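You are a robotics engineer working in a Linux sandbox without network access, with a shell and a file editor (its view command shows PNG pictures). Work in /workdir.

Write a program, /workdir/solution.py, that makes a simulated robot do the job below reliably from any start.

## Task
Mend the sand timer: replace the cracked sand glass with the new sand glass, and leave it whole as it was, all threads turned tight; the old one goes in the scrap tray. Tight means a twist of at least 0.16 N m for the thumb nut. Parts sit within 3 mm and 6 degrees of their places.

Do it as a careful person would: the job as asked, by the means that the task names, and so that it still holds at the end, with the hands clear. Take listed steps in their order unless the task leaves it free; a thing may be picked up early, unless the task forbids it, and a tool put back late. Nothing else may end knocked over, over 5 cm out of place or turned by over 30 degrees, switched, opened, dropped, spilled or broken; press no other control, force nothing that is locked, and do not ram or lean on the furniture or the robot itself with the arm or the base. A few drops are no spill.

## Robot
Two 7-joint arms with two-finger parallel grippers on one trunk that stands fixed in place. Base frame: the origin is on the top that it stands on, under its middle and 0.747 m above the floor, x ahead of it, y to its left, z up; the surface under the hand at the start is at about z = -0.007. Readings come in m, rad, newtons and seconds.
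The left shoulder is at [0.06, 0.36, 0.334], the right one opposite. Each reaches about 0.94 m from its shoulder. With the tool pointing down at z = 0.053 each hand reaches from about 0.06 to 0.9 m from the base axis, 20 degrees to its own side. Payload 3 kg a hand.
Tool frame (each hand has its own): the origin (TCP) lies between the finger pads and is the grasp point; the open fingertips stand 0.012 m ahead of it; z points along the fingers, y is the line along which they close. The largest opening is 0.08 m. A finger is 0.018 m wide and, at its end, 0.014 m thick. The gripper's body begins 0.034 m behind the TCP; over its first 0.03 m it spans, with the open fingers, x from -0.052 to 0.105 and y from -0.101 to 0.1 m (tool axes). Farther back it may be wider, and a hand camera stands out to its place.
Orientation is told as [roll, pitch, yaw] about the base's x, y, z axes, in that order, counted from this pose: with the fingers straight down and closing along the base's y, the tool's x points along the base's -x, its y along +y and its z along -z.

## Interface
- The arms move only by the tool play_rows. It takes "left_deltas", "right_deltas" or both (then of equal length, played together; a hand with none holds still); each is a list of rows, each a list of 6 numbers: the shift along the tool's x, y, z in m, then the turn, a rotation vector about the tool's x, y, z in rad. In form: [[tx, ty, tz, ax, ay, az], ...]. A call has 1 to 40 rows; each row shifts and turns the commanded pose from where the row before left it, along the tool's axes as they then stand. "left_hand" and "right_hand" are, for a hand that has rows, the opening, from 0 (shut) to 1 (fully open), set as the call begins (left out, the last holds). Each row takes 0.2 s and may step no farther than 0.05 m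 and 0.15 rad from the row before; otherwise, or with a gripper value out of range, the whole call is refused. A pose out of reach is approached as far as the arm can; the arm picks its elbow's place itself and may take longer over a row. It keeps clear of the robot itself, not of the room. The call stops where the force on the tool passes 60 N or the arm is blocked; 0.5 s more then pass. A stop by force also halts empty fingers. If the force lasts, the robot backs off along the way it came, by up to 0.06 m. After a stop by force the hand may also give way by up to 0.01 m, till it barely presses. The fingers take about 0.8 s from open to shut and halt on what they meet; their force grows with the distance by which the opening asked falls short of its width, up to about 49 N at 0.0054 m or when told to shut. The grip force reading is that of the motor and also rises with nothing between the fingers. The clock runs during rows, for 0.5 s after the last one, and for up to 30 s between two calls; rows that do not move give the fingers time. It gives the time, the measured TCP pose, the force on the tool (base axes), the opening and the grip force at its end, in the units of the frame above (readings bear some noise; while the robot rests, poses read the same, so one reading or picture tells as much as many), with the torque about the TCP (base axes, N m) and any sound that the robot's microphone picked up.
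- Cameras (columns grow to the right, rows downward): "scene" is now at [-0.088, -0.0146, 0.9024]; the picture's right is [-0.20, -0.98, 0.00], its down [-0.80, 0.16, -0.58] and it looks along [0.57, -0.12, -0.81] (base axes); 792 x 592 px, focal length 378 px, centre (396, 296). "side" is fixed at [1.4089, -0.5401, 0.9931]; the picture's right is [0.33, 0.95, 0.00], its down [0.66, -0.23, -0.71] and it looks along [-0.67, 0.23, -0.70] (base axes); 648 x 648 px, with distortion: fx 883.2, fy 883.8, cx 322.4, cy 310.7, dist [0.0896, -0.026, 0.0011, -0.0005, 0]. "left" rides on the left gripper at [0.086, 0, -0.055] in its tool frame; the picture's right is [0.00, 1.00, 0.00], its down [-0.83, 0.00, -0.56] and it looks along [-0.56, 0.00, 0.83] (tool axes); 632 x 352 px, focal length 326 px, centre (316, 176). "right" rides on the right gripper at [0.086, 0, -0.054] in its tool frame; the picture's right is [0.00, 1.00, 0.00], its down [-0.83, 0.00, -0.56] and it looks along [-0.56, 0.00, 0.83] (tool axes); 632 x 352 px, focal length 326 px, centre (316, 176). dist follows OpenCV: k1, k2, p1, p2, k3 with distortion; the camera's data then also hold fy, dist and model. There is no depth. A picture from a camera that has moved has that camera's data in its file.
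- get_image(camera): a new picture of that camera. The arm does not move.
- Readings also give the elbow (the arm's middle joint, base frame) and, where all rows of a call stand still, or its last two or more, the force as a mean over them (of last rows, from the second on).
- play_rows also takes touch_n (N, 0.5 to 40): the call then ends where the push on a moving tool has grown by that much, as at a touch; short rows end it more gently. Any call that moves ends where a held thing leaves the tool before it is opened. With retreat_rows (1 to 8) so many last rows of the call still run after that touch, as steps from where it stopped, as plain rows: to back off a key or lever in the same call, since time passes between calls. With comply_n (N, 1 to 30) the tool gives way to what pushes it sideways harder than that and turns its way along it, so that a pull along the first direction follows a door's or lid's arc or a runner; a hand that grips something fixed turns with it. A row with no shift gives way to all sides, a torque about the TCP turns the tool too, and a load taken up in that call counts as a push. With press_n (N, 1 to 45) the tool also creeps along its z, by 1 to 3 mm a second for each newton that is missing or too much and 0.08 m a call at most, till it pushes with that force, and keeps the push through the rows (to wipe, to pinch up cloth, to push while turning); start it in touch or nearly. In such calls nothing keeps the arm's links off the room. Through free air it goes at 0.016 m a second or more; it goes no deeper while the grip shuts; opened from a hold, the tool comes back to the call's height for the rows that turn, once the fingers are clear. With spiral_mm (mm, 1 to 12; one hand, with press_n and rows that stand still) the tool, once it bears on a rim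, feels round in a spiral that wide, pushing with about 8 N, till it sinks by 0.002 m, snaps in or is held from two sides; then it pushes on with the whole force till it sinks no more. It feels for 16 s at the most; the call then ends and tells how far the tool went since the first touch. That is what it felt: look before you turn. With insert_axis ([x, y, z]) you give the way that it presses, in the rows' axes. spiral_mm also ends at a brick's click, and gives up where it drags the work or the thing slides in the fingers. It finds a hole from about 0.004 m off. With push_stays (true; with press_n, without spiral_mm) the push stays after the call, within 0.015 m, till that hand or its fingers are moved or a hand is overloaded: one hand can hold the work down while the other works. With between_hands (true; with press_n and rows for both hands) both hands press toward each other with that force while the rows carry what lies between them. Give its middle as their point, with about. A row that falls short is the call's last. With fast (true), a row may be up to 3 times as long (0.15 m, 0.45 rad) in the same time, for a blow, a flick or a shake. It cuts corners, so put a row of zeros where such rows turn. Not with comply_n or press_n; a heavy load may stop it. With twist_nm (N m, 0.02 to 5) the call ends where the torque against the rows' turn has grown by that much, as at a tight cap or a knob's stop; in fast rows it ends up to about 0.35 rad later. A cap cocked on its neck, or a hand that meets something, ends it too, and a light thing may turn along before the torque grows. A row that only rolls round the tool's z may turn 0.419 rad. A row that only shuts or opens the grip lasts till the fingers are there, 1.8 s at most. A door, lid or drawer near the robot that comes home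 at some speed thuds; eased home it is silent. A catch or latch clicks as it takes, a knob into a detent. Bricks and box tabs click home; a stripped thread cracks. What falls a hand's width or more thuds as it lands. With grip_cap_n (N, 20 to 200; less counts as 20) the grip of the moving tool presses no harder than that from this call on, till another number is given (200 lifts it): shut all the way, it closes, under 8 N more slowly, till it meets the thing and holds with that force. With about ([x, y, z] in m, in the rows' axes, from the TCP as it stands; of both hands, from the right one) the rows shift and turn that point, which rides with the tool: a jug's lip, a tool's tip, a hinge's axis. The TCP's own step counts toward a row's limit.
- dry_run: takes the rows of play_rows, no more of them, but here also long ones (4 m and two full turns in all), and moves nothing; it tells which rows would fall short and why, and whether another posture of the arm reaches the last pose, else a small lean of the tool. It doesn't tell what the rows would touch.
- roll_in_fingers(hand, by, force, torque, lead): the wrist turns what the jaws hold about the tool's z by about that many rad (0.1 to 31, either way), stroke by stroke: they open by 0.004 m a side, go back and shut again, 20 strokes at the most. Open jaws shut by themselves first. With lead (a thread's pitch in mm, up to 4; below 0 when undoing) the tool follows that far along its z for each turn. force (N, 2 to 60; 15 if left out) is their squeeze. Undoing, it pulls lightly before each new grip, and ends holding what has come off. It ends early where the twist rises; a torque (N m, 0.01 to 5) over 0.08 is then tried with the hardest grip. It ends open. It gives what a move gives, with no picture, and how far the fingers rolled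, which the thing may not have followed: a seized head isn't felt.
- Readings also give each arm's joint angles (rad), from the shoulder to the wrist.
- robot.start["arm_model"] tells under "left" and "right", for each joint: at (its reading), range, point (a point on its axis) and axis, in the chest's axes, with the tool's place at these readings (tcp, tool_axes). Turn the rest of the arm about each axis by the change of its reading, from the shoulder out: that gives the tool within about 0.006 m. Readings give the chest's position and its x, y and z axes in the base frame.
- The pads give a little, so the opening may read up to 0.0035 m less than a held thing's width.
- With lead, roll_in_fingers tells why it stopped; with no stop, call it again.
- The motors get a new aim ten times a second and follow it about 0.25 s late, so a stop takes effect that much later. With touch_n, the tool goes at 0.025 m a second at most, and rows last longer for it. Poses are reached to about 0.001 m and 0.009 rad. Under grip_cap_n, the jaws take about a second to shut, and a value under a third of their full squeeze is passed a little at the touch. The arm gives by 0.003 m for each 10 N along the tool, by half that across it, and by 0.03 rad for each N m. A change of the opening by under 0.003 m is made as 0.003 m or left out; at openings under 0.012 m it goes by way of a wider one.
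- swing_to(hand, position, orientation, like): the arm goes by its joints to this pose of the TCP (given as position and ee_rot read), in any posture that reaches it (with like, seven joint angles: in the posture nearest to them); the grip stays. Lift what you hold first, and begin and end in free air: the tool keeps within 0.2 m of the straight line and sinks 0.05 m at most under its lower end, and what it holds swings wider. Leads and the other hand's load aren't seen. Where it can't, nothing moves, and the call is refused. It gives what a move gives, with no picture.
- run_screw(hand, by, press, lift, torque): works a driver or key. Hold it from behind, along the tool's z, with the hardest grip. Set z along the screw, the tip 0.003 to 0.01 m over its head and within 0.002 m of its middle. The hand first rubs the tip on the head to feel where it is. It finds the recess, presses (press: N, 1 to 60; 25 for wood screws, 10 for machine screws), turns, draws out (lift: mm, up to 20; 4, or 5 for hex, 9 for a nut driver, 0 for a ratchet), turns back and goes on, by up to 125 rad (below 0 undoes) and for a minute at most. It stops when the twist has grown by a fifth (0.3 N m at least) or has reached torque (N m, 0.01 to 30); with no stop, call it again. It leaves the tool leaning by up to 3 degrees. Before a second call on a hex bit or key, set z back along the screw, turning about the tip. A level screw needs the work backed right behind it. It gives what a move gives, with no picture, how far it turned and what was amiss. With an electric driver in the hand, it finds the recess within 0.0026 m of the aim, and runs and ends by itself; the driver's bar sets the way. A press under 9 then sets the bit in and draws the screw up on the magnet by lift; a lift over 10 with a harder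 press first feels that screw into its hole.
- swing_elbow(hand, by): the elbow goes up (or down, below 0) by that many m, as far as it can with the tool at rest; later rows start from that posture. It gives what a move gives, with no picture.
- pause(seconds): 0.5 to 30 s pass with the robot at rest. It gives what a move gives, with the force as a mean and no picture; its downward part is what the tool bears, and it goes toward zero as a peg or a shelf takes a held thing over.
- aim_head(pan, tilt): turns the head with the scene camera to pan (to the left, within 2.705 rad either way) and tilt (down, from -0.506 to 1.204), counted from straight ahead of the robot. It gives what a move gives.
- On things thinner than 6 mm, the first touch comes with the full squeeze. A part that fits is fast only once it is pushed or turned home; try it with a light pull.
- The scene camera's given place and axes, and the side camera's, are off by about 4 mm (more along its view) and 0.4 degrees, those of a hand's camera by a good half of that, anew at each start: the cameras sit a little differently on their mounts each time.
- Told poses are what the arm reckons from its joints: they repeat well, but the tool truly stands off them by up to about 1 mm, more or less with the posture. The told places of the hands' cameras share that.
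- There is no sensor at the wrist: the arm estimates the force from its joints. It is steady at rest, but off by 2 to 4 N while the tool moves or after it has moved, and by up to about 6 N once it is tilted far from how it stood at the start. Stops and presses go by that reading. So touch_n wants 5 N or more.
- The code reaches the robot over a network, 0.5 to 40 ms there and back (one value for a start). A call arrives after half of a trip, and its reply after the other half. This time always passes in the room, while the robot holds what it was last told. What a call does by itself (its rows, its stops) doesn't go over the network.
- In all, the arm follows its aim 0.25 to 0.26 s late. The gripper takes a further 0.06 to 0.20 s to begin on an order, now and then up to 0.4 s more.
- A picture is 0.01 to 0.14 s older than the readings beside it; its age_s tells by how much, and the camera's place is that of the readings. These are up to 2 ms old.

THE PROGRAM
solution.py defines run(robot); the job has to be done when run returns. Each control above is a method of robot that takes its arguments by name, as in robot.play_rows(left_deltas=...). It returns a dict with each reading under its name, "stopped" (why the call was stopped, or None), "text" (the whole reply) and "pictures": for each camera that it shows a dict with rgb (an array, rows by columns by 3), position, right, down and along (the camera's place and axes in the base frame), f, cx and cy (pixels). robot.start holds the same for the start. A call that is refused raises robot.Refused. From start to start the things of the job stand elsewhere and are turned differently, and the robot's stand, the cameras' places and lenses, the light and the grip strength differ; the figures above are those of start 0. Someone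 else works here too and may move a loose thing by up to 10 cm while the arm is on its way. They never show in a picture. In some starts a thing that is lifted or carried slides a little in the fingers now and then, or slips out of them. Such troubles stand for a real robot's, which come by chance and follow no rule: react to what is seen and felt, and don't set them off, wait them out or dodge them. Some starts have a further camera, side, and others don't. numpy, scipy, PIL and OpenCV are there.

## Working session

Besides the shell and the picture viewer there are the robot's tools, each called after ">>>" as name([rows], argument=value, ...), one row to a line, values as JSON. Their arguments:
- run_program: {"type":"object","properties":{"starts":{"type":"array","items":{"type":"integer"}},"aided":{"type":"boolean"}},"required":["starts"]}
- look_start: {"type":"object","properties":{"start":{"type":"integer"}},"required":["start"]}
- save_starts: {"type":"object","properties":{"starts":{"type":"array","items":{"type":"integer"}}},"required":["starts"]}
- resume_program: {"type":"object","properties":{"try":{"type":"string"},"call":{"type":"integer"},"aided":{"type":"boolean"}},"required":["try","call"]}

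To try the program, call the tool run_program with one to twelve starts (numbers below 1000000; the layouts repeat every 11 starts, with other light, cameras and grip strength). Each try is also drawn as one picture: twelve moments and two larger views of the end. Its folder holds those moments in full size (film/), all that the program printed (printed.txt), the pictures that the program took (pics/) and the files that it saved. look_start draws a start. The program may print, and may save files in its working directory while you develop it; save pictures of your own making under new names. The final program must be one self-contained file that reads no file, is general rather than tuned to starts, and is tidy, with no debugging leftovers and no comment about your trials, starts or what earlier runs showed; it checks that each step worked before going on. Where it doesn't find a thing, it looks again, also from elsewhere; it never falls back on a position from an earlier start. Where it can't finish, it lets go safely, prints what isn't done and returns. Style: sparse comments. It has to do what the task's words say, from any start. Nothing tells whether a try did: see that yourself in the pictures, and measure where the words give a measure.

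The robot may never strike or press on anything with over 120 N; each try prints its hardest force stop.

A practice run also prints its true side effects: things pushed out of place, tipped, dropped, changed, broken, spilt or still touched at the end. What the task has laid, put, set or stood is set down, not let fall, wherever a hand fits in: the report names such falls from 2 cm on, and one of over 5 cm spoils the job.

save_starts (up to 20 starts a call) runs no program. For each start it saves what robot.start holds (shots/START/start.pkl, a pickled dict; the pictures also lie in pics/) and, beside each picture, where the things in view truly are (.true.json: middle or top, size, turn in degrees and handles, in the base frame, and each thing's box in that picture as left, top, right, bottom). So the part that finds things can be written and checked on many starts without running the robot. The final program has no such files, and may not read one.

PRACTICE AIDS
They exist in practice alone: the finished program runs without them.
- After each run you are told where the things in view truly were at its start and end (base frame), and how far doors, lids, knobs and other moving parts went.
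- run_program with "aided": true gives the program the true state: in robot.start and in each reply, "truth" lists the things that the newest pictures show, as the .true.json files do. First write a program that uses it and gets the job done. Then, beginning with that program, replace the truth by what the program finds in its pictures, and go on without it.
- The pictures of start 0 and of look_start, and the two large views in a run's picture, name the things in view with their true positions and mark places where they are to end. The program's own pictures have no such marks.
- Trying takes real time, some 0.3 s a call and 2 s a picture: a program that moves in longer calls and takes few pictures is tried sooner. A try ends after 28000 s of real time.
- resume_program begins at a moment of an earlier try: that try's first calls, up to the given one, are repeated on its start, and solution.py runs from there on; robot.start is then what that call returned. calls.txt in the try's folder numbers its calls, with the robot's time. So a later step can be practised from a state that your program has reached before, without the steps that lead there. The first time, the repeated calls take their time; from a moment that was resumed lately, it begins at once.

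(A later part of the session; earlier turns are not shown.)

```bash
cd /workdir; cat src/h_fallen.py
```

```text
    # -------- parts that have fallen

    def look_round(self, p, height):
        """Pictures of a place from four sides."""
        self.use(p)
        arm, views = self.arm, []
        arm.jaws(Arm.SPAN)
        back = 0.27 * (self.bench.z + height - p[2])
        for twist in np.array([2.2, 0.8, -0.8, -2.2]) * math.copysign(1, arm.twist(arm.aim)):
            self.travel(self.raised(self.overlooking(arm.twisted(p, twist).apply(np.array([-back, 0, 0])), twist, height)))
            views.append(self.look())
        return views

    def others(self, part):
        """Points on everything else that is known to stand on the table."""
        things = [t for t in self.things if t is not part and self.where(t) is not None]
        return np.concatenate([self.where(t).apply(t.skin) for t in things])

    def hunt(self, part, views, places, guesses=()):
        """The score and likeliest pose of a loose part, whichever way up; places are (middle, radius) of level areas."""
        middle = UP * part.height / 2
        solids, taken = moved(DISC if part is self.plate else part.solids, -middle), cKDTree(self.others(part))
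        skin, compass = part.skin - middle, yaws(TURN, 0.2 if part.height > 0.1 else 0.53)

        def pulled(pose):
            for spread in (0.008, 0.004):
                pose = refine(views, solids, pose, [0.004, 0.004, spread, 0.2, 0.2, 0])[0]
            return pose

        def score(pose):
            scores = np.array([view.score(solids, pose) for view in views])
            if part in self.nuts or part is self.cup:
                core, around = pose.p + ring(0.005), pose.p + ring(part.radius + 0.008)
                scores += np.clip([view.yellowness(core) - view.yellowness(around) for view in views], 0, 0.3) - 0.1
            shared = (taken.query(pose.apply(skin))[0] < 0.004).mean()
            return np.sort(scores) @ [0, 0.2, 0.4, 0.4] - 3 * max(shared - 0.5, 0) - self.mistaken(part, pose @ upright(-middle))

        def evidence(pose):
            return sum((view.hits(solids, pose) - 0.25).sum() for view in views)

        found = [pulled(pose @ upright(middle)) for pose in guesses]
        for level, radius in places:
            for tilt in part.rests:
                lean = turn_y(math.radians(tilt))
                rest = level - UP * (skin @ lean[2]).min()
                turns, rises = ([R @ lean for R in compass], [0.003]) if tilt % 180 else ([lean], [0, 0.004, 0.008])
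                poses = sweep(views, solids, rest, radius, turns, rises, views[0].camera.p[2] - rest[2], 0.4 if tilt else 0.18)[0]
                found += [pulled(pose) for _, pose in poses[:5]] or [Pose(rest, lean)]
        best = max(found, key=score)
        top = score(best)
        near = [pose for pose in found if np.linalg.norm(pose.p - best.p) < 0.02]
        if part in self.nuts:
            near += [pulled(Pose(best.p, R @ turn_y(math.pi / 2))) for R in compass]
        for _ in range(2):
            best = max(near, key=evidence)
            near += [pulled(best @ Pose(UP * k * part.height / 5 * (part.height < 0.1), turn_y(math.pi))) for k in (-1, 0, 1)]
        return top, max(near, key=evidence) @ upright(-middle)

    def locate(self, part, radius):
        """Search in and round the place where a part was last, then make sure of it from nearer by."""
        last = self.where(part).apply(UP * part.height / 2) * FLAT + UP * self.bench.z
        part.pose = upright(last)
        self.fitted.pop(part, None)
        ledges = [(self.frame.pose.p + UP * z, 0.06) for z in part.ledges]
        around = (last + ring(0.2, count=6)).clip([0.28, -0.7, -1], [0.8, 0.7, 1])
        for centre, radius in [(last, radius)] + [(centre, 0.2) for centre in around]:
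            score, pose = self.hunt(part, self.look_round(centre, 0.26), [(centre, radius)] + ledges * (radius > 0.1))
            if score > 0.8 * part.sure:
                skin = pose.apply(part.skin)
                level = np.r_[pose.apply(UP * part.height / 2)[:2], skin[:, 2].min()]
                views = self.look_round(level, skin[:, 2].max() + 0.11 - self.bench.z)
                score, pose = self.hunt(part, views, [(level - UP * 0.003, 0.015)], [pose])
                if score > 1.2 * part.sure:
                    return pose
        raise Stuck(f"the {part.name} is nowhere to be seen")

    def seated(self, part):
        off = self.frame.pose.local(part.pose.apply(np.outer([0, part.grip], UP))) - part.seat
        if np.abs(off[:, :2]).max() < 0.004 and -0.003 < off[0, 2] < 0.012 and part.pose.tilt < 0.4:
            self.fitted[part] = off[0, 2] if off[0, 2] > 0.002 else 0.0
        return part in self.fitted

    def handy(self, part):
        """Whether a part stands upright where it can be taken in the usual way."""
        if part.pose.tilt * max(part.radius, part.height / 2) > 0.003:
            return False
        p = part.pose.p
        part.pose = upright(np.r_[p[:2], self.bench.z] if p[2] < self.bench.z + 0.002 else p)
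        self.use(p, self.frame.pose.p, part=part)
        self.arm.jaws(max(part.opening, 0.035) + 0.003)
        return 0.28 < self.arm.reach(p) < 0.77 and self.margin(self.roomiest(p + UP * part.grip, ANY_HEADING, part), part) > 0

    def landings(self, part, held):
        """Hand poses over the table from which a held part comes to stand or lie, as (cost, pose, tilt), best first."""
        options, rests = [], np.radians([0, -90, 90, 180])
        tipping = np.abs(np.abs(np.sin(rests)) * math.pi / 2 - math.atan2(part.width, part.height)) - 0.07
        for lean in np.radians(range(-50, 75, 5)):
            hand = Pose(np.zeros(3), turn_y(lean))
            load = hand @ held
            foot = load.apply(part.skin)[:, 2].min()
            low = min(foot, self.arm.fingertips(hand, 0)[:, 2].min(), hand.apply(Arm.PALM)[:, 2].min() - 0.003)
            if foot - low < 0.013:
                off = np.abs(wrap(math.atan2(load.R[0, 2], load.R[2, 2]) - rests)) / tipping
                costs = off + 3 * off ** 6 + [0, 2, 2.2, 5.5] + (0.3 if lean > 0 else 1) * lean ** 2 + 40 * (foot - low)
                options.append((costs, Pose(-np.r_[load.apply(UP * part.height / 2)[:2], low], hand.R)))
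        return sorted((min(((costs[k], pose, rest) for costs, pose in options), key=FIRST) for k, rest in enumerate(rests)), key=FIRST)

    def awkwardness(self, part, cramped):
        """A measure of how awkward a pose of the hand at a part is; it is infinite where there is no room."""
        arm, others, hulls = self.arm, self.others(part), self.obstacles(part)
        floor = np.clip(part.pose.apply(part.skin)[:, 2].min(), self.bench.z, self.bench.z + 0.014)
        ground = self.bench.z + ndimage.minimum_filter(self.bench.heights, 1 + 2 * cramped)

        def penalty(hand, opening, width):
            body = arm.body(hand)
            room = min(arm.room(hand, opening, width, others), body[:, 2].min() - floor,
                       4 * (arm.fingertips(hand, opening)[:, 2].min() - floor + 0.002),
                       (body[:, 2] - ground[self.bench.index(body)]).min() + 0.008,
                       self.bench.clearance(body[len(Arm.PALM):], hulls, 0.004))
            again = sum(np.linalg.norm(hand.p - old.p) < 0.01 and np.abs(hand.R - old.R).max() < 0.4 for old in self.missed)
            return math.inf if room < -0.001 else (600 * max(0.005 - room, 0) + 2 * again + 2.5 * (not arm.at_ease(hand))
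                                                   + 0.5 * hand.tilt ** 2 + 0.05 * abs(arm.twist(hand)))

        return penalty

    def holds(self, part, cramped):
        """The ways to grip a part across its axis, best first. Where it is cramped, the hand may stand off to one side
        with the jaws wide open, and a nut is round enough to be gripped as if it stood."""
        arm, penalty = self.arm, self.awkwardness(part, cramped)
        pose = Pose(part.pose.p, turn_z(math.atan2(*part.pose.R[1::-1, 2])) @ turn_y(part.pose.tilt))
        if cramped and part in self.nuts:
            pose = upright(pose.apply(UP * part.height / 2) - UP * part.height / 2)
        found = []
        for height, width, slant in part.girths:
            opening = Arm.SPAN if cramped else width + 0.014
            sides = np.unique(np.array([-1, 0, 1]) * ((opening - width) / 2 - 0.005) * cramped)
            for pitch in np.radians(range(-slant, slant + 1, 5)):
                grip = Pose(UP * height, turn_y(pitch)) @ upright(UP * 0.006)
                hands = [pose @ Pose(np.zeros(3), R) @ grip @ Pose(np.array([0, y, 0]), np.eye(3)) for R in yaws(TURN, 0.262) for y in sides]
                hands = [hand for hand in hands if hand.tilt < 0.9 and abs(arm.twist(hand)) < Arm.TWIST + 0.25 * cramped]
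                if hands and arm.room(grip, width + 0.003, width + 0.003, part.skin) > 0:
                    cost = self.landings(part, grip.inverse())[0][0]
                    found += [Hold(cost + penalty(hand, opening, width), hand, width, opening, grip.inverse()) for hand in hands]
        return sorted((hold for hold in found if hold.cost < math.inf), key=FIRST)

    def approach(self, hand):
        """The nearest pose back along the hand's axis at which the arm is clear of everything."""
        for distance in np.arange(0.04, 0.3, 0.02):
            ready = hand @ upright(UP * distance)
            if self.clearance(ready) > 0.01:
                break
        return ready

    def best_hold(self, part, arms):
        for cramped in (False, True):
            for arm in arms:
                self.switch_to(arm)
                for hold in self.holds(part, cramped)[:200]:
                    if arm.reaches(hold.hand) and arm.reaches(self.approach(hold.hand)):
                        return hold
        return None

    def stroking(self, part, away, opening):
        """The best pose with the fingertips on the far side of a part's back."""
        top = np.r_[part.pose.apply(UP * part.height / 2)[:2], part.pose.apply(part.skin)[:, 2].max()]
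        turns = [turn_z(math.atan2(away[1], away[0])) @ turn_y(lean) @ R
                 for lean in np.arange(0, 0.9, 0.1) for R in yaws(TURN, TURN / (2 if opening else 8))]
        hands = [Pose(top - away * part.radius / 2 + R[:, 2] * Arm.TIP + UP * 0.01, R) for R in turns]
        for arm in sorted(self.arms, key=lambda arm: arm is not self.arm):
            self.switch_to(arm)
            penalty = self.awkwardness(part, True)
            for cost, hand in sorted(((penalty(hand, opening, opening), hand) for hand in hands), key=FIRST):
                if cost < math.inf and abs(arm.twist(hand)) < Arm.TWIST and all(map(arm.reaches, (hand, self.approach(hand)))):
                    return hand
        raise Stuck(f"the {part.name} can't be reached as it lies")

    def roll_out(self, part):
        """Stroke a part away from whatever hems it in."""
        off = (part.pose.apply(UP * part.height / 2) - np.r_[self.others(part), self.bench.cells[self.bench.heights > 0]]) * FLAT
        away, axis = np.exp(-np.linalg.norm(off, axis=1) / 0.02) @ unit(off), part.pose.R[:, 2] * FLAT
        away, opening = unit(away - unit(axis) * (away @ axis)), max(part.height / 2 - 0.014, 0)
        hand = self.stroking(part, away, opening)
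        arm, ready, penalty, stroke = self.arm, self.approach(hand), self.awkwardness(part, True), away * part.radius
        arm.jaws(opening)
        self.travel(ready)
        arm.lower(hand, hand.R[:, 2])
        for _ in range(4):
            if (arm.lower(Pose(hand.p - UP * 0.014, hand.R)) < 0.001
                    or penalty(Pose(np.r_[arm.aim.p[:2], hand.p[2]] + stroke, hand.R), opening, opening) == math.inf):
                break
            arm.shift(stroke - UP * 0.001, 8)
            arm.shift(UP * 0.008)
            arm.shift(-stroke / 2)
        arm.shift(ready.p - hand.p, math.ceil(np.linalg.norm(ready.p - hand.p) / 0.006))

    def pick_up(self, part, hold):
        """Take a part however it lies, coming along the hand's axis."""
        arm, hand = self.arm, hold.hand
        arm.jaws(hold.opening)
        ready = self.approach(hand)
        self.travel(ready)
        if arm.lower(hand, hand.R[:, 2]) > 0.004 or abs(arm.jaws(0.0) - hold.width + 0.001) > 0.005:
            arm.jaws(hold.opening)
            self.missed.append(hand)
        else:
            arm.load, arm.held = part, hold.held
        arm.shift(ready.p - hand.p, math.ceil(np.linalg.norm(ready.p - hand.p) / 0.006))

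    def lay_down(self, part):
        """Set a part down in a roomy place: upright if the hold on it allows, else lying ready for a hold that does."""
        arm, plans = self.arm, []
        for cost, stance, tilt in self.landings(part, arm.held):
            lying = 1 < abs(tilt) < 2
            plans.append((cost + 0.5, [stance], lying))
            if lying:
                across = Pose(np.array([-part.height / 4, 0, 0.025]), turn_y(-0.35))
                plans.append((cost, [stance, upright([0, 0, 0], math.pi * (tilt > 0)) @ across], lying))
        for cost, stances, lying in sorted(plans, key=FIRST):
            spot = cost < 8 and self.free_place(part, self.obstacles(self.board if lying else None), stances, lying)
            if spot:
                break
        else:
            raise Stuck(f"there is no room for the {part.name}")
        hand = spot @ stances[0]
        self.travel(Pose(hand.p + UP * 0.045, hand.R))
        if arm.lower(Pose(hand.p - UP * 0.004, hand.R)) > 0.012 + part.height / 2:
            self.bench.avoid(spot.p)
            raise Trouble(f"the {part.name} doesn't come down on the table")
        part.pose, arm.load = arm.pose @ arm.held, None
        arm.jaws(arm.read("opening") + 0.016)
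        arm.shift(UP * 0.06, 6)

    def recover(self, part):
        """Find a part that has gone astray, and bring it to stand where it can be taken; the arms take turns at it."""
        for attempt in range(9):
            radius = 0.06 if self.arm.load else 0.2
            if self.arm.load:
                self.lay_down(part)
            part.pose = self.locate(part, radius)
            if part is self.old and part.pose.R[:, 2] @ turn_z(self.arm.bearing(part.pose.p)) @ [-0.2, 0, 1] < 0:
                part.pose = part.pose @ Pose(UP * part.height, turn_y(math.pi))
            if (part is self.old and self.scrapped()) or self.seated(part) or self.handy(part):
                part.astray = False
                return
            self.use(part.pose.p)
            arms = sorted(self.arms, key=lambda arm: arm is self.arm, reverse=attempt % 4 < 2)
            hold = self.best_hold(part, arms)
            if hold:
                self.pick_up(part, hold)
            else:
                self.roll_out(part)
        raise Stuck(f"the {part.name} can't be set upright")
```

```bash
cd /workdir; cat src/c_view.py src/d_bench.py
```

```text
# ---------------------------------------------------------------- seeing

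class Pose(namedtuple("Pose", "p R")):
    def apply(self, points):
        return points @ self.R.T + self.p

    def local(self, points):
        return (points - self.p) @ self.R

    def __matmul__(self, other):
        return Pose(self.apply(other.p), self.R @ other.R)

    def inverse(self):
        return Pose(self.local(np.zeros(3)), self.R.T)

    def nudged(self, d):
        """Shifted in the outer axes and turned about its own."""
        return Pose(self.p + d[:3], self.R @ Rotation.from_rotvec(d[3:]).as_matrix())

    @property
    def yaw(self):
        return math.atan2(self.R[1, 0], self.R[0, 0])

    @property
    def tilt(self):
        return math.acos(np.clip(self.R[2, 2], -1, 1))


def upright(p, yaw=0.0):
    return Pose(np.array(p, float), turn_z(yaw))


class View:
    """A picture, its camera and its edges."""
    BINS = 8

    def __init__(self, picture):
        self.rgb = picture["rgb"]
        self.f, self.centre = picture["f"], np.array([picture["cx"], picture["cy"]]) - 0.5
        if picture.get("dist") is not None:
            lens = np.array([[self.f, 0, picture["cx"]], [0, picture.get("fy", self.f), picture["cy"]], [0, 0, 1]])
            plain = lens.copy()
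            plain[1, 1] = self.f
            self.rgb = cv2.undistort(self.rgb, lens, np.array(picture["dist"], float), None, plain)
        axes = Rotation.from_matrix(np.array([picture[k] for k in ("right", "down", "along")], float).T)
        self.camera = Pose(np.array(picture["position"], float), axes.as_matrix())
        self.covered = np.zeros(self.rgb.shape[:2], np.uint8)
        self.tree = self.gaps = self.hand = None

    def project(self, points, camera=None):
        q = (camera or self.camera).local(points)
        return q[..., :2] / np.maximum(q[..., 2:], 1e-3) * self.f + self.centre

    def on_level(self, pixels, z):
        ray = np.concatenate([(pixels - self.centre) / self.f, np.ones(np.shape(pixels)[:-1] + (1,))], -1)
        ray = ray @ self.camera.R.T
        return self.camera.p + ray * (z - self.camera.p[2]) / np.minimum(ray[..., 2:], -1e-3)

    def cover(self, points):
        cv2.fillConvexPoly(self.covered, cv2.convexHull(np.int32(self.project(points).clip(-9999, 9999))), 1)

    def frames(self, pixels):
        (height, width), col, row = self.covered.shape, pixels[..., 0], pixels[..., 1]
        return (col > 1.5) & (col < width - 2.5) & (row > 1.5) & (row < height - 2.5)

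    def cells(self, pixels):
        """Rows and columns of pixels, and whether each is in open view."""
        height, width = self.covered.shape
        col, row = np.moveaxis(np.rint(pixels).astype(int), -1, 0)
        row, col = row.clip(0, height - 1), col.clip(0, width - 1)
        return row, col, self.frames(pixels) & (self.covered[row, col] == 0)

    def find_edges(self):
        if self.tree is not None:
            return
        image = cv2.GaussianBlur(np.log(self.rgb.astype(np.float32) + 60), (0, 0), 0.9)
        gx, gy = (cv2.Scharr(image, cv2.CV_32F, *d) / 32 for d in ((1, 0), (0, 1)))
        xx, yy, xy = ((a * b).sum(2) for a, b in ((gx, gx), (gy, gy), (gx, gy)))
        power = np.sqrt(np.hypot(xx - yy, 2 * xy))
        row, col = np.nonzero(power > max(0.012, 3 * np.median(power)))
        angle = 0.5 * np.arctan2(2 * xy[row, col], (xx - yy)[row, col])
        normal = np.c_[np.cos(angle), np.sin(angle)]
        here = power[row, col]
        fore, aft = (ndimage.map_coordinates(power, [row + k * normal[:, 1], col + k * normal[:, 0]], order=1,
                                             mode="nearest") for k in (1, -1))
        peak = (here > fore) & (here >= aft)
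        shift = 0.5 * (fore - aft)[peak] / (2 * here - fore - aft)[peak]
        self.edges = np.c_[col, row][peak] + normal[peak] * shift[:, None]
        self.angles = angle[peak]
        self.tree = cKDTree(self.keys(self.edges, self.angles))

    @staticmethod
    def keys(pixels, angles):
        return np.c_[pixels, 2.5 * np.cos(2 * angles), 2.5 * np.sin(2 * angles)]

    def edge_gaps(self):
        """For each direction, the distance from every pixel to an edge that runs that way."""
        if self.gaps is None:
            self.find_edges()
            row, col, _ = self.cells(self.edges)
            self.gaps = np.empty((self.BINS,) + self.covered.shape, np.float32)
            for k in range(self.BINS):
                alike = np.abs(wrap(self.angles - k * math.pi / self.BINS, math.pi)) < 0.85 * math.pi / self.BINS
                blank = np.ones(self.covered.shape, np.uint8)
                blank[row[alike], col[alike]] = 0
                self.gaps[k] = cv2.distanceTransform(blank, cv2.DIST_L2, 3)
        return self.gaps

    def contour(self, solids, pose, spacing=2.0, camera=None):
        """The model's outline in its own axes, with each point's pixel and edge direction."""
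        camera = camera or self.camera
        eye = pose.local(camera.p)
        step = spacing * np.linalg.norm(eye - solids[0].at) / self.f
        points, tangents = outline(solids, eye, step)
        pixels = self.project(pose.apply(points), camera)
        along = self.project(pose.apply(points + 1e-4 * tangents), camera) - pixels
        return points, pixels, np.arctan2(along[:, 0], -along[:, 1])

    def match(self, solids, pose, camera=None):
        """Outline points in open view, their normals, the nearest like edges and the distances to them."""
        self.find_edges()
        points, pixels, angles = self.contour(solids, pose, camera=camera)
        keep = self.cells(pixels)[2]
        gap, index = self.tree.query(self.keys(pixels[keep], angles[keep]))
        normals = np.c_[np.cos(angles), np.sin(angles)][keep]
        return points[keep], normals, self.edges[index.clip(0, len(self.edges) - 1)], gap

    def hits(self, solids, pose):
        return np.exp(-(self.match(solids, pose)[3] / 1.6) ** 4)

    def score(self, solids, pose):
        """The share of the outline that lies on edges; 0 if too little of it is in view."""
        hits = self.hits(solids, pose)
        return float(hits.mean()) if len(hits) >= 12 else 0.0

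    def yellowness(self, points):
        row, col, _ = self.cells(self.project(points))
        return float(np.median(np.log(self.rgb[row, col] + 20.0) @ [0.3, 0.7, -1]))

    def scan(self, solids, pose, shifts, slack):
        """A quick score of the model at each of many shifts."""
        gaps = self.edge_gaps()
        points, _, angles = self.contour(solids, pose, 3.0)
        pick = np.linspace(0, len(points) - 1, min(len(points), 160)).astype(int)
        bins = np.rint(angles[pick] / math.pi * self.BINS).astype(int) % self.BINS
        row, col, seen = self.cells(self.project(pose.apply(points[pick]) + shifts[:, None]))
        hits = np.exp(-(gaps[bins, row, col] / slack) ** 2) * seen
        return hits.sum(1) / np.maximum(seen.sum(1), 0.5 * len(pick))


def refine(views, solids, pose, spread, mount_spread=(0,) * 6):
    """Pull a pose, and optionally the camera's mount, onto the edges; spread is how far each may be off."""
    spread = np.r_[spread, mount_spread].astype(float)
    free = np.flatnonzero(spread)
    change = np.zeros(12)

    def placed(d):
        mount = upright([0, 0, 0]).nudged(d[6:])
        return pose.nudged(d[:6]), [v.camera @ mount for v in views]

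    for reach in (3.0, 2.2, 1.6, 1.4):
        now, cameras = placed(change)
        pairs = []
        for view, camera in zip(views, cameras):
            points, normals, edges, gap = view.match(solids, now, camera)
            near = gap < reach + 0.5
            pairs.append((points[near], normals[near], edges[near]))

        def errors(x):
            change[free] = x * spread[free]
            now, cameras = placed(change)
            out = [((view.project(now.apply(points), camera) - edges) * normals).sum(1)
                   for view, camera, (points, normals, edges) in zip(views, cameras, pairs)]
            out = np.concatenate(out) / (reach / 3)
            return np.r_[np.sign(out) * np.sqrt(np.log1p(out ** 2)) * 0.6, x]

        change[free] = least_squares(errors, change[free] / spread[free], diff_step=None, max_nfev=12).x * spread[free]
    return placed(change)[0], upright([0, 0, 0]).nudged(change[6:])


def sweep(views, solids, centre, radius, turns, rises, distance, tile):
    """The best shift of a model, for each of its turns, on each tile of an area; as (score, pose), best first."""
    middle_height = UP * max(s.at[2] + s.profile[:, -1].max() for s in solids) / 2
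    step = min(2.5 * distance / views[0].f, max(radius / 3, 5e-4))
    across = max(1, math.ceil(2 * radius / (tile * distance)))
    half = math.ceil(radius / across / step)
    line = np.arange(-half, half + 1) * step
    grid = np.stack(np.meshgrid(line, line, rises, indexing="ij"), -1)
    shifts, corners = grid.reshape(-1, 3), grid[::half, ::half, 0].reshape(-1, 3) + middle_height
    tiles = ((np.arange(across) + 0.5) / across * 2 - 1) * radius
    found = []
    for middle in centre + patch(tiles, tiles, 0):
        seeing = [view for view in views if across == 1 or view.frames(view.project(middle + corners)).any()]
        if seeing and np.linalg.norm(middle - centre) <= radius * (1 + 1 / across):
            for R in turns:
                scores = sum(view.scan(solids, Pose(middle, R), shifts, 2.5) for view in seeing)
                found.append((scores.max() - 0.5 * np.median(scores), Pose(middle + shifts[scores.argmax()], R)))
    return sorted(found, key=FIRST, reverse=True), step


def search(view, solids, centre, radius, turns=(np.eye(3),), rises=(0.0,), keep=4):
    """The likeliest upright poses of a model within radius of centre, best first, as (score, pose)."""
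    top = centre + UP * max(s.at[2] + s.profile[:, -1].max() for s in solids)
    found, step = sweep([view], solids, centre, radius, turns, rises, np.linalg.norm(view.camera.p - top), 0.18)
    spread = [2 * step, 2 * step, 0.003, 0, 0, 0.15 if len(turns) > 1 else 0.03]
    poses = [refine([view], solids, pose, spread)[0] for _, pose in found[:keep]]
    return sorted(((view.score(solids, pose), pose) for pose in poses), key=FIRST, reverse=True) or [(0.0, upright(centre))]


def yaws(period, step=0.26):
    count = max(1, math.ceil(period / step))
    return [turn_z((k - count // 2) * period / count) for k in range(count)]


# ---------------------------------------------------------------- the bench

def disc(radius):
    return cv2.getStructuringElement(cv2.MORPH_ELLIPSE, (2 * radius + 1, 2 * radius + 1))


def apart(points, hull, sides=ring(1.0, count=32).T):
    """How far points lie outside a convex hull, seen from above."""
    return (points @ sides - (hull @ sides).max(0)).max(-1)


class Thing:
    """Something on the bench; its pose is that of its foot. Parts have a grip height, a width and a seat."""

    def __init__(self, name, solids, radius, height, sure, period=0.0, grip=0.0, width=0.0, play=0.0):
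        self.name, self.solids, self.radius, self.height = name, solids, radius, height
        self.sure, self.period, self.turns = sure, period, yaws(period, 0.26 if radius < 0.08 else 0.1)
        self.grip, self.width, self.opening = grip, width, width + 2 * play
        rim = solids[0].profile * FLAT if solids[0].profile.shape[1] == 3 else ring(radius)
        self.hull = np.r_[rim, rim + UP * height]
        self.skin = surface(solids)
        self.girths = [(grip - 0.006, width, 180 if width > 1.5 * radius else 10)]
        self.pose = self.seat = self.rests = self.ledges = None
        self.astray = False

    def belongs(self, seat, rests, ledges):
        """Its place in the timer, and the tilts (degrees) and heights on the timer at which it may lie after a fall."""
        self.seat, self.rests, self.ledges = seat, rests, ledges

    def doubt(self, why):
        """Mark a part as one that has to be looked for afresh; returns the mishap."""
        self.astray = True
        return Trouble(f"the {self.name} {why}")


class Bench:
    """Bare places and tall things on the table, from one picture of the head camera."""
    CELL, CORNER, SIZE, TALLEST = 0.01, np.array([-0.2, -1.0]), (130, 200), 0.28

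    def __init__(self, view, near):
        self.view, self.landmark, self.z = view, near, near[2]
        self.top, tone = self.plain(near + np.concatenate([ring(r, count=60) for r in (0.09, 0.13, 0.17)]))
        self.pale = cv2.morphologyEx(np.uint8(tone.min(2) > 0.4) & ~self.top, cv2.MORPH_CLOSE, disc(4))
        self.cells = np.stack(np.meshgrid(*map(np.arange, self.SIZE), [0], indexing="ij"), -1)[:, :, 0] * self.CELL
        self.cells += np.r_[self.CORNER, self.z]
        self.room = self.edge = self.heights = None

    def realign(self, shift):
        self.view.camera = upright(shift) @ self.view.camera
        self.z += shift[2]
        self.cells[..., 2] = self.z

    def plain(self, points):
        """The even surface on which most of the points lie, as a mask, and the picture's tones relative to it."""
        tone = np.log(cv2.GaussianBlur(self.view.rgb.astype(np.float32), (0, 0), 1.0) + 15)
        row, col, _ = self.view.cells(self.view.project(points))
        unlike = np.linalg.norm(tone[row, col][:, None] - tone[row, col], axis=2)
        usual = unlike[(unlike < 0.2).sum(1).argmax()] < 0.3
        row, col = row[usual], col[usual]
        tone -= np.median(tone[row, col], axis=0)
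        light = tone.mean(2)
        even = np.linalg.norm(cv2.morphologyEx(tone, cv2.MORPH_GRADIENT, disc(1)), axis=2) < 0.16
        like = even & (np.linalg.norm(tone - light[..., None], axis=2) < 0.11) & (np.abs(light) < 0.7)
        labels = ndimage.label(cv2.morphologyEx(np.uint8(like), cv2.MORPH_OPEN, disc(2)))[0]
        votes = np.bincount(labels[row, col], minlength=2)[1:]
        mask = np.isin(labels, 1 + np.flatnonzero(votes >= min(5, votes.max())))
        return cv2.morphologyEx(np.uint8(mask), cv2.MORPH_CLOSE, disc(3)), tone

    def shows(self, mask, points):
        row, col, seen = self.view.cells(self.view.project(points))
        return (mask[row, col] > 0) & seen

    def behind(self, things):
        mask = np.zeros_like(self.top)
        for thing in things:
            cv2.fillConvexPoly(mask, cv2.convexHull(np.int32(self.view.project(thing.pose.apply(thing.hull)))), 1)
        return cv2.dilate(mask, disc(4))

    def map_out(self, on_table, spare, board):
        """The table goes on behind what stands on it; an unknown pale thing may be as tall as its picture allows."""
        table = cv2.fillConvexPoly(np.zeros_like(self.top), cv2.convexHull(cv2.findNonZero(self.top)), 1)
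        bare = cv2.morphologyEx(self.top | self.behind(on_table) & table, cv2.MORPH_CLOSE, disc(3))
        others = [spare, board] if board.pose else [spare]
        if board.pose:
            floor = board.pose.apply(patch(np.linspace(-0.085, 0.085, 10), np.linspace(-0.115, 0.115, 12), 0.008))
            inside = cv2.fillConvexPoly(np.zeros_like(bare), cv2.convexHull(np.int32(self.view.project(floor))), 1)
            bare |= (self.plain(floor)[0] | self.behind([spare])) & inside
        self.room, self.edge = (ndimage.distance_transform_edt(self.shows(mask, self.cells)) * self.CELL
                                for mask in (bare, table))
        labels = ndimage.label(cv2.morphologyEx(self.pale & ~self.behind(on_table + others), cv2.MORPH_OPEN, disc(5)))[0]
        inside = np.bincount(labels[table > 0], minlength=2)[1:]
        tall = cv2.dilate(np.uint8(np.isin(labels, 1 + np.flatnonzero(inside > 200))), disc(10)) & self.pale
        tall = cv2.morphologyEx(tall & cv2.dilate(table, disc(30)), cv2.MORPH_CLOSE, disc(7))
        footing = ndimage.binary_dilation(self.shows(tall, self.cells), disc(9))
        heights = np.zeros(self.SIZE)
        for height in np.arange(0.01, self.TALLEST + 0.001, 0.01):
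            heights[footing & self.shows(tall, self.cells + UP * height)] = height
        self.heights = ndimage.maximum_filter(heights, footprint=disc(2))

    def avoid(self, place):
        self.room[np.linalg.norm((self.cells - place) * FLAT, axis=2) < 0.03] = 0

    def index(self, points):
        return tuple(np.rint((points[..., :2] - self.CORNER) / self.CELL).astype(int).clip(0, np.array(self.SIZE) - 1).T)

    def clearance(self, points, hulls, pad):
        """How far the lowest of the points passes over whatever stands on the table; low things get half the pad."""
        heights = self.heights[self.index(points)]
        tops = np.where(heights > 0, heights + self.z, -1.0)
        for hull in hulls:
            near = apart(points, hull) < (pad if np.ptp(hull[:, 2]) > 0.04 else pad / 2)
            tops[near] = np.maximum(tops[near], hull[:, 2].max())
        return float((points[:, 2] - tops).min())
```

```bash
cd /workdir; cat src/e_arm.py
```

```text
# ---------------------------------------------------------------- moving

class Arm:
    """One arm. Its hand's axes are z up and x the way its camera looks; twist is the wrist's turn from mid-range."""
    FLIP = np.array([-1.0, 1.0, -1.0])
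    STILL = [0.0] * 6
    TWIST, TIP, SPAN = 0.75 * math.pi, 0.012, 0.08
    PALM = np.r_[patch(np.linspace(-0.035, 0.035, 4), np.linspace(-0.102, 0.102, 11), 0.034),
                 patch([-0.035, 0.035], np.linspace(-0.102, 0.102, 7), 0.1),
                 patch(np.linspace(-0.112, 0.052, 10), [-0.025, 0, 0.025], 0.045)]
    WRIST = np.r_[ring(0.05, 0.11, 10), ring(0.055, 0.24, 10), patch([-0.065, -0.11], np.linspace(-0.1, 0.1, 7), 0.152),
                  patch([-0.14], np.linspace(-0.1, 0.1, 5), 0.207)]
    UPPER_ARM, FOREARM = 0.327, 0.393

    def __init__(self, robot, readings, side):
        self.robot, self.readings, self.side = robot, readings, side
        self.sign = 1 if side == "left" else -1
        self.shoulder = np.array([0.06, 0.36 * self.sign])
        self.links = robot.start["arm_model"][side]
        self.chest = Pose(np.array(readings["chest position"], float), np.array(readings["chest axes"], float).T)
        self.mount = upright([0, 0, 0])
        self.calibrated = False
        self.load = self.held = None
        self.aim = self.pose

    def read(self, name):
        return self.readings[f"{self.side}_{name}"]

    @property
    def pose(self):
        return Pose(np.array(self.read("position"), float), Rotation.from_euler("xyz", self.read("ee_rot")).as_matrix())

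    def reach(self, p):
        return float(np.linalg.norm(p[:2] - self.shoulder))

    def crowded(self, p):
        """Whether the wrist, over these places, comes too near to the other arm's shoulder."""
        return np.linalg.norm(p[..., :2] - self.shoulder * [1, -1], axis=-1) < 0.33

    def bearing(self, p):
        return math.atan2(p[1] - self.shoulder[1], p[0] - self.shoulder[0])

    def around(self, reach, bearing, z):
        return np.r_[self.shoulder + reach * np.array([math.cos(bearing), math.sin(bearing)]), z]

    def twist(self, pose):
        return wrap(pose.yaw - self.bearing(pose.p) + self.sign * math.pi / 4)

    def twisted(self, p, twist):
        return upright(p, self.bearing(p) + twist - self.sign * math.pi / 4)

    def aside(self, pose):
        """A quarter turn of the wrist, if possible the way that draws the elbow toward the robot's middle."""
        return self.sign * math.copysign(math.pi / 2, 0.9 - self.sign * self.twist(pose))

    def at_ease(self, pose):
        """Whether the wrist of a leaning hand is neither cramped nor stretched."""
        return 0.3 < self.reach(pose.apply(UP * 0.2)) < 0.75 and abs(self.twist(pose)) < self.TWIST - 0.4 * pose.tilt

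    def body(self, pose):
        """Points on the low side of the palm, wrist and forearm."""
        axis, shoulder = pose.R[:, 2], np.r_[self.shoulder, self.chest.p[2]]
        forward = (pose.p - shoulder) * FLAT
        for _ in range(3 if pose.tilt > 0.1 else 1):
            side = unit(np.cross(axis, forward))
            side *= math.copysign(1, side @ np.cross(UP, pose.p - shoulder))
            cuff = Pose(pose.p, np.c_[np.cross(side, axis), side, axis])
            wrist = cuff.apply(np.array([-0.088, 0, 0.207]))
            span, line = np.linalg.norm(wrist - shoulder), unit(wrist - shoulder)
            along = min((self.UPPER_ARM ** 2 - self.FOREARM ** 2 + span ** 2) / (2 * span), self.UPPER_ARM)
            across = unit(np.cross(UP, line))
            elbow = shoulder + along * line + math.sqrt(max(self.UPPER_ARM ** 2 - along ** 2, 0)) * np.cross(line, across)
            forward = wrist - elbow + 0.21 * np.cross(wrist - elbow, across)
        forearm = np.linspace(wrist, elbow, 12) + 0.058 * unit(np.cross(elbow - wrist, across))
        return np.r_[pose.apply(self.PALM), cuff.apply(self.WRIST),
                     np.concatenate([forearm + y * side for y in np.linspace(-0.1, 0.1, 5)])]

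    def fingertips(self, pose, opening):
        return pose.apply(np.r_[patch([-0.01, 0.01], np.linspace(-1, 1, 5) * (opening / 2 + 0.014), -self.TIP),
                                patch([0], np.array([-1, 1]) * (opening / 2 + 0.025), 0.008)])

    def room(self, pose, opening, width, points):
        """How far the hand stays off points as it comes along its axis to a pose and then shuts to a width."""
        x, y, z = pose.local(points).T
        y, half = np.abs(y), opening / 2
        blocks = [(-0.009, 0.009, width / 2, half + 0.015, -self.TIP), (-0.011, 0.011, half, half + 0.025, 0.008),
                  (-0.013, 0.013, half, half + 0.035, 0.021), (-0.033, 0.033, -1, 0.102, 0.034),
                  (-0.112, 0.052, -1, 0.025, 0.044)]
        return min(np.max([x0 - x, x - x1, y0 - y, y - y1, z0 - z], axis=0).min() for x0, x1, y0, y1, z0 in blocks)

    def underside(self, pose):
        """The arm's low points and those of its load; one that is held askew may swing down."""
        points = [self.body(pose), self.fingertips(pose, self.read("opening"))]
        if self.load:
            points.append((pose @ self.held).apply(self.load.hull))
        if self.load and self.load.astray:
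            points.append(pose.p + self.load.hull - UP * self.load.height)
        return np.concatenate(points)

    def play(self, rows, **options):
        """Play rows given in the hand's axes; returns why they stopped, if they did."""
        for first in range(0, len(rows), 40):
            part = [(np.array(row, float) * np.r_[self.FLIP, self.FLIP]).tolist() for row in rows[first:first + 40]]
            reply = self.robot.play_rows(**{f"{self.side}_deltas": part}, **options)
            self.readings.update(reply)
            for row in rows[first:first + 40]:
                self.aim = self.aim @ upright([0, 0, 0]).nudged(row)
            if reply["stopped"]:
                self.aim = self.pose
            if self.load and (self.read("opening") < self.load.width - 0.007 or "left the tool" in str(reply["stopped"])):
                raise Dropped
            if "leant on" in reply["text"] and options.get("touch_n"):
                raise Trouble(f"the {self.side} arm met something")
            if reply["stopped"]:
                return reply["stopped"]
        return None

    def hand_at(self, joints):
        pose, links = self.chest, self.links
        for point, axis, angle in zip(np.array(links["point"]), np.array(links["axis"]), joints - links["at"]):
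            R = Rotation.from_rotvec(axis * angle).as_matrix()
            pose = pose @ Pose(point - R @ point, R)
        return pose @ Pose(np.array(links["tcp"]), np.array(links["tool_axes"]).T * self.FLIP)

    def posture(self, pose, guess, roll, weight):
        """The fit of the joint angles to a pose, with the upper arm's roll drawn toward a value."""
        def errors(joints):
            off = pose.inverse() @ self.hand_at(joints)
            return np.r_[5 * off.p, Rotation.from_matrix(off.R).as_rotvec(), weight * (joints[2] - roll)]

        low, high = np.array(self.links["range"]).T + [[0.05], [-0.05]]
        return least_squares(errors, np.clip(guess, low + 0.01, high - 0.01), bounds=(low, high), max_nfev=30)

    def reaches(self, pose):
        """Whether the arm gets to a pose clear of the other shoulder and with its elbow up, as body() takes it to be."""
        if self.crowded(pose.apply(UP * 0.25)):
            return False
        guess = [-self.sign * self.bearing(pose.p), 0.3, 0, 2, 0, 0.8, self.sign * self.twist(pose) - math.pi / 4]
        fit = self.posture(pose, guess, 0.0, 0.01)
        return np.abs(fit.fun[:6]).max() < 0.005 and abs(fit.x[2]) < 0.35

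    def square_elbow(self):
        """The elbow wanders sideways as the wrist turns; bring it back over the shoulder, with the hand at rest."""
        for _ in range(4):
            now = np.array(self.read("joint angles"), float)
            if abs(now[2]) < 0.25:
                return
            like = self.posture(self.aim, now, now[2] - np.clip(now[2], -0.4, 0.4), 1.0).x
            try:
                self.readings.update(self.robot.swing_to(
                    hand=self.side, position=self.aim.p.tolist(), like=like.tolist(),
                    orientation=Rotation.from_matrix(self.aim.R).as_euler("xyz").tolist()))
            except self.robot.Refused:
                return

    def path(self, start, goal, count, heights=None):
        """Poses along an arc round the shoulder, which keeps the elbow from swinging out behind."""
        ends = [np.r_[self.reach(pose.p), self.bearing(pose.p), pose.p[2], self.twist(pose),
                      Rotation.from_matrix(turn_z(-pose.yaw) @ pose.R).as_rotvec()] for pose in (start, goal)]
        way = np.linspace(*ends, count + 1)
        if heights is not None:
            way[1:-1, 2] = np.interp(np.linspace(0, 1, count + 1), np.linspace(0, 1, len(heights)), heights)[1:-1]
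        return [self.twisted(self.around(*x[:3]), x[3]).nudged(np.r_[0, 0, 0, x[4:]]) for x in way]

    def rows_to(self, goal, count, heights=None):
        poses = self.path(self.aim, goal, count, heights if count > 1 else None)
        steps = [a.inverse() @ b for a, b in zip(poses, poses[1:])]
        return np.array([np.r_[s.p, Rotation.from_matrix(s.R).as_rotvec()] for s in steps])

    def glide(self, goal, step, heights=None):
        count = 1
        while True:
            rows = self.rows_to(goal, count, heights)
            excess = max(np.linalg.norm(rows[:, :3], axis=1).max() / step, np.linalg.norm(rows[:, 3:], axis=1).max() / 0.145)
            if excess <= 1 and (heights is None or count > 3):
                break
            count = max(count + 1, math.ceil(count * excess))
        stopped = self.play(list(rows) + [self.STILL])
        if stopped:
            raise Trouble(f"the {self.side} arm was stopped: {stopped}")

    def move(self, goal, step=0.04, within=0.01):
        """Go through free air to a pose, and correct the place where that falls short."""
        self.aim = Pose(self.pose.p + np.clip(self.aim.p - self.pose.p, -5e-4, 5e-4), self.aim.R)
        off = goal.inverse() @ self.aim
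        if np.linalg.norm(off.p) > 1e-4 or Rotation.from_matrix(off.R).magnitude() > 0.001:
            self.glide(goal, step)
        for _ in range(2):
            miss = goal.p - self.pose.p
            if np.linalg.norm(miss) > 0.015:
                self.aim = self.pose
                raise Trouble(f"the {self.side} arm doesn't reach {goal.p.round(2)}")
            if np.linalg.norm(miss) > within:
                self.shift(0.7 * miss)

    def rise_to(self, z, step=0.03):
        self.move(Pose(np.r_[self.aim.p[:2], z], self.aim.R), step)

    def shift(self, by, count=1, **options):
        """A step in the base's axes from where the arm was last sent."""
        return self.play([np.r_[by @ self.aim.R / count, 0, 0, 0]] * count + [self.STILL], **options)

    def roll(self, angle, by=np.zeros(3), about=np.zeros(3), rate=0.41, **options):
        """Turn about the hand's z through the point `about` of the hand, while going `by` in the base's axes."""
        count = max(1, math.ceil(abs(angle) / rate), math.ceil(np.linalg.norm(by) / 0.008))
        rows = [np.r_[by @ self.aim.R @ turn_z(angle * k / count) / count + about - turn_z(angle / count) @ about,
                      0, 0, angle / count] for k in range(count)]
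        return self.play(rows + [self.STILL], **options)

    def wind(self, twist, by=np.zeros(3)):
        self.roll(twist - self.twist(self.aim), by)

    def ease(self):
        """Stop pushing on whatever holds the hand."""
        self.play([np.r_[(self.pose.p - self.aim.p) @ self.aim.R, 0, 0, 0]])

    def lower(self, goal, up=UP):
        """Feel straight down to a pose; returns how far short of it the hand was stopped."""
        for _ in range(5):
            depth = (self.pose.p - goal.p) @ up
            if depth < 0.0005 or not self.shift(-up * depth, math.ceil(depth / 0.002), touch_n=5):
                break
            if depth - (self.pose.p - goal.p) @ up < 0.0006:
                break
        return (self.pose.p - goal.p) @ up

    def jaws(self, opening):
        self.play([self.STILL], **{f"{self.side}_hand": float(np.clip(opening / self.SPAN, 0, 1))})
        return self.read("opening")

    def look(self):
        view = View(self.robot.get_image(camera=self.side)["pictures"][self.side])
        view.camera = view.camera @ self.mount
        view.hand, half = self.pose, self.read("opening") / 2
        finger = np.r_[patch([-0.011, 0.011], [half - 0.001, half + 0.016], -0.014),
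                       patch([-0.011, 0.011], [half - 0.001, half + 0.017], 0.002),
                       patch([-0.014, 0.014], [half + 0.002, half + 0.036], 0.034)]
        for side in (1, -1):
            view.cover(view.hand.apply(finger * [1, side, 1]))
        return view
```

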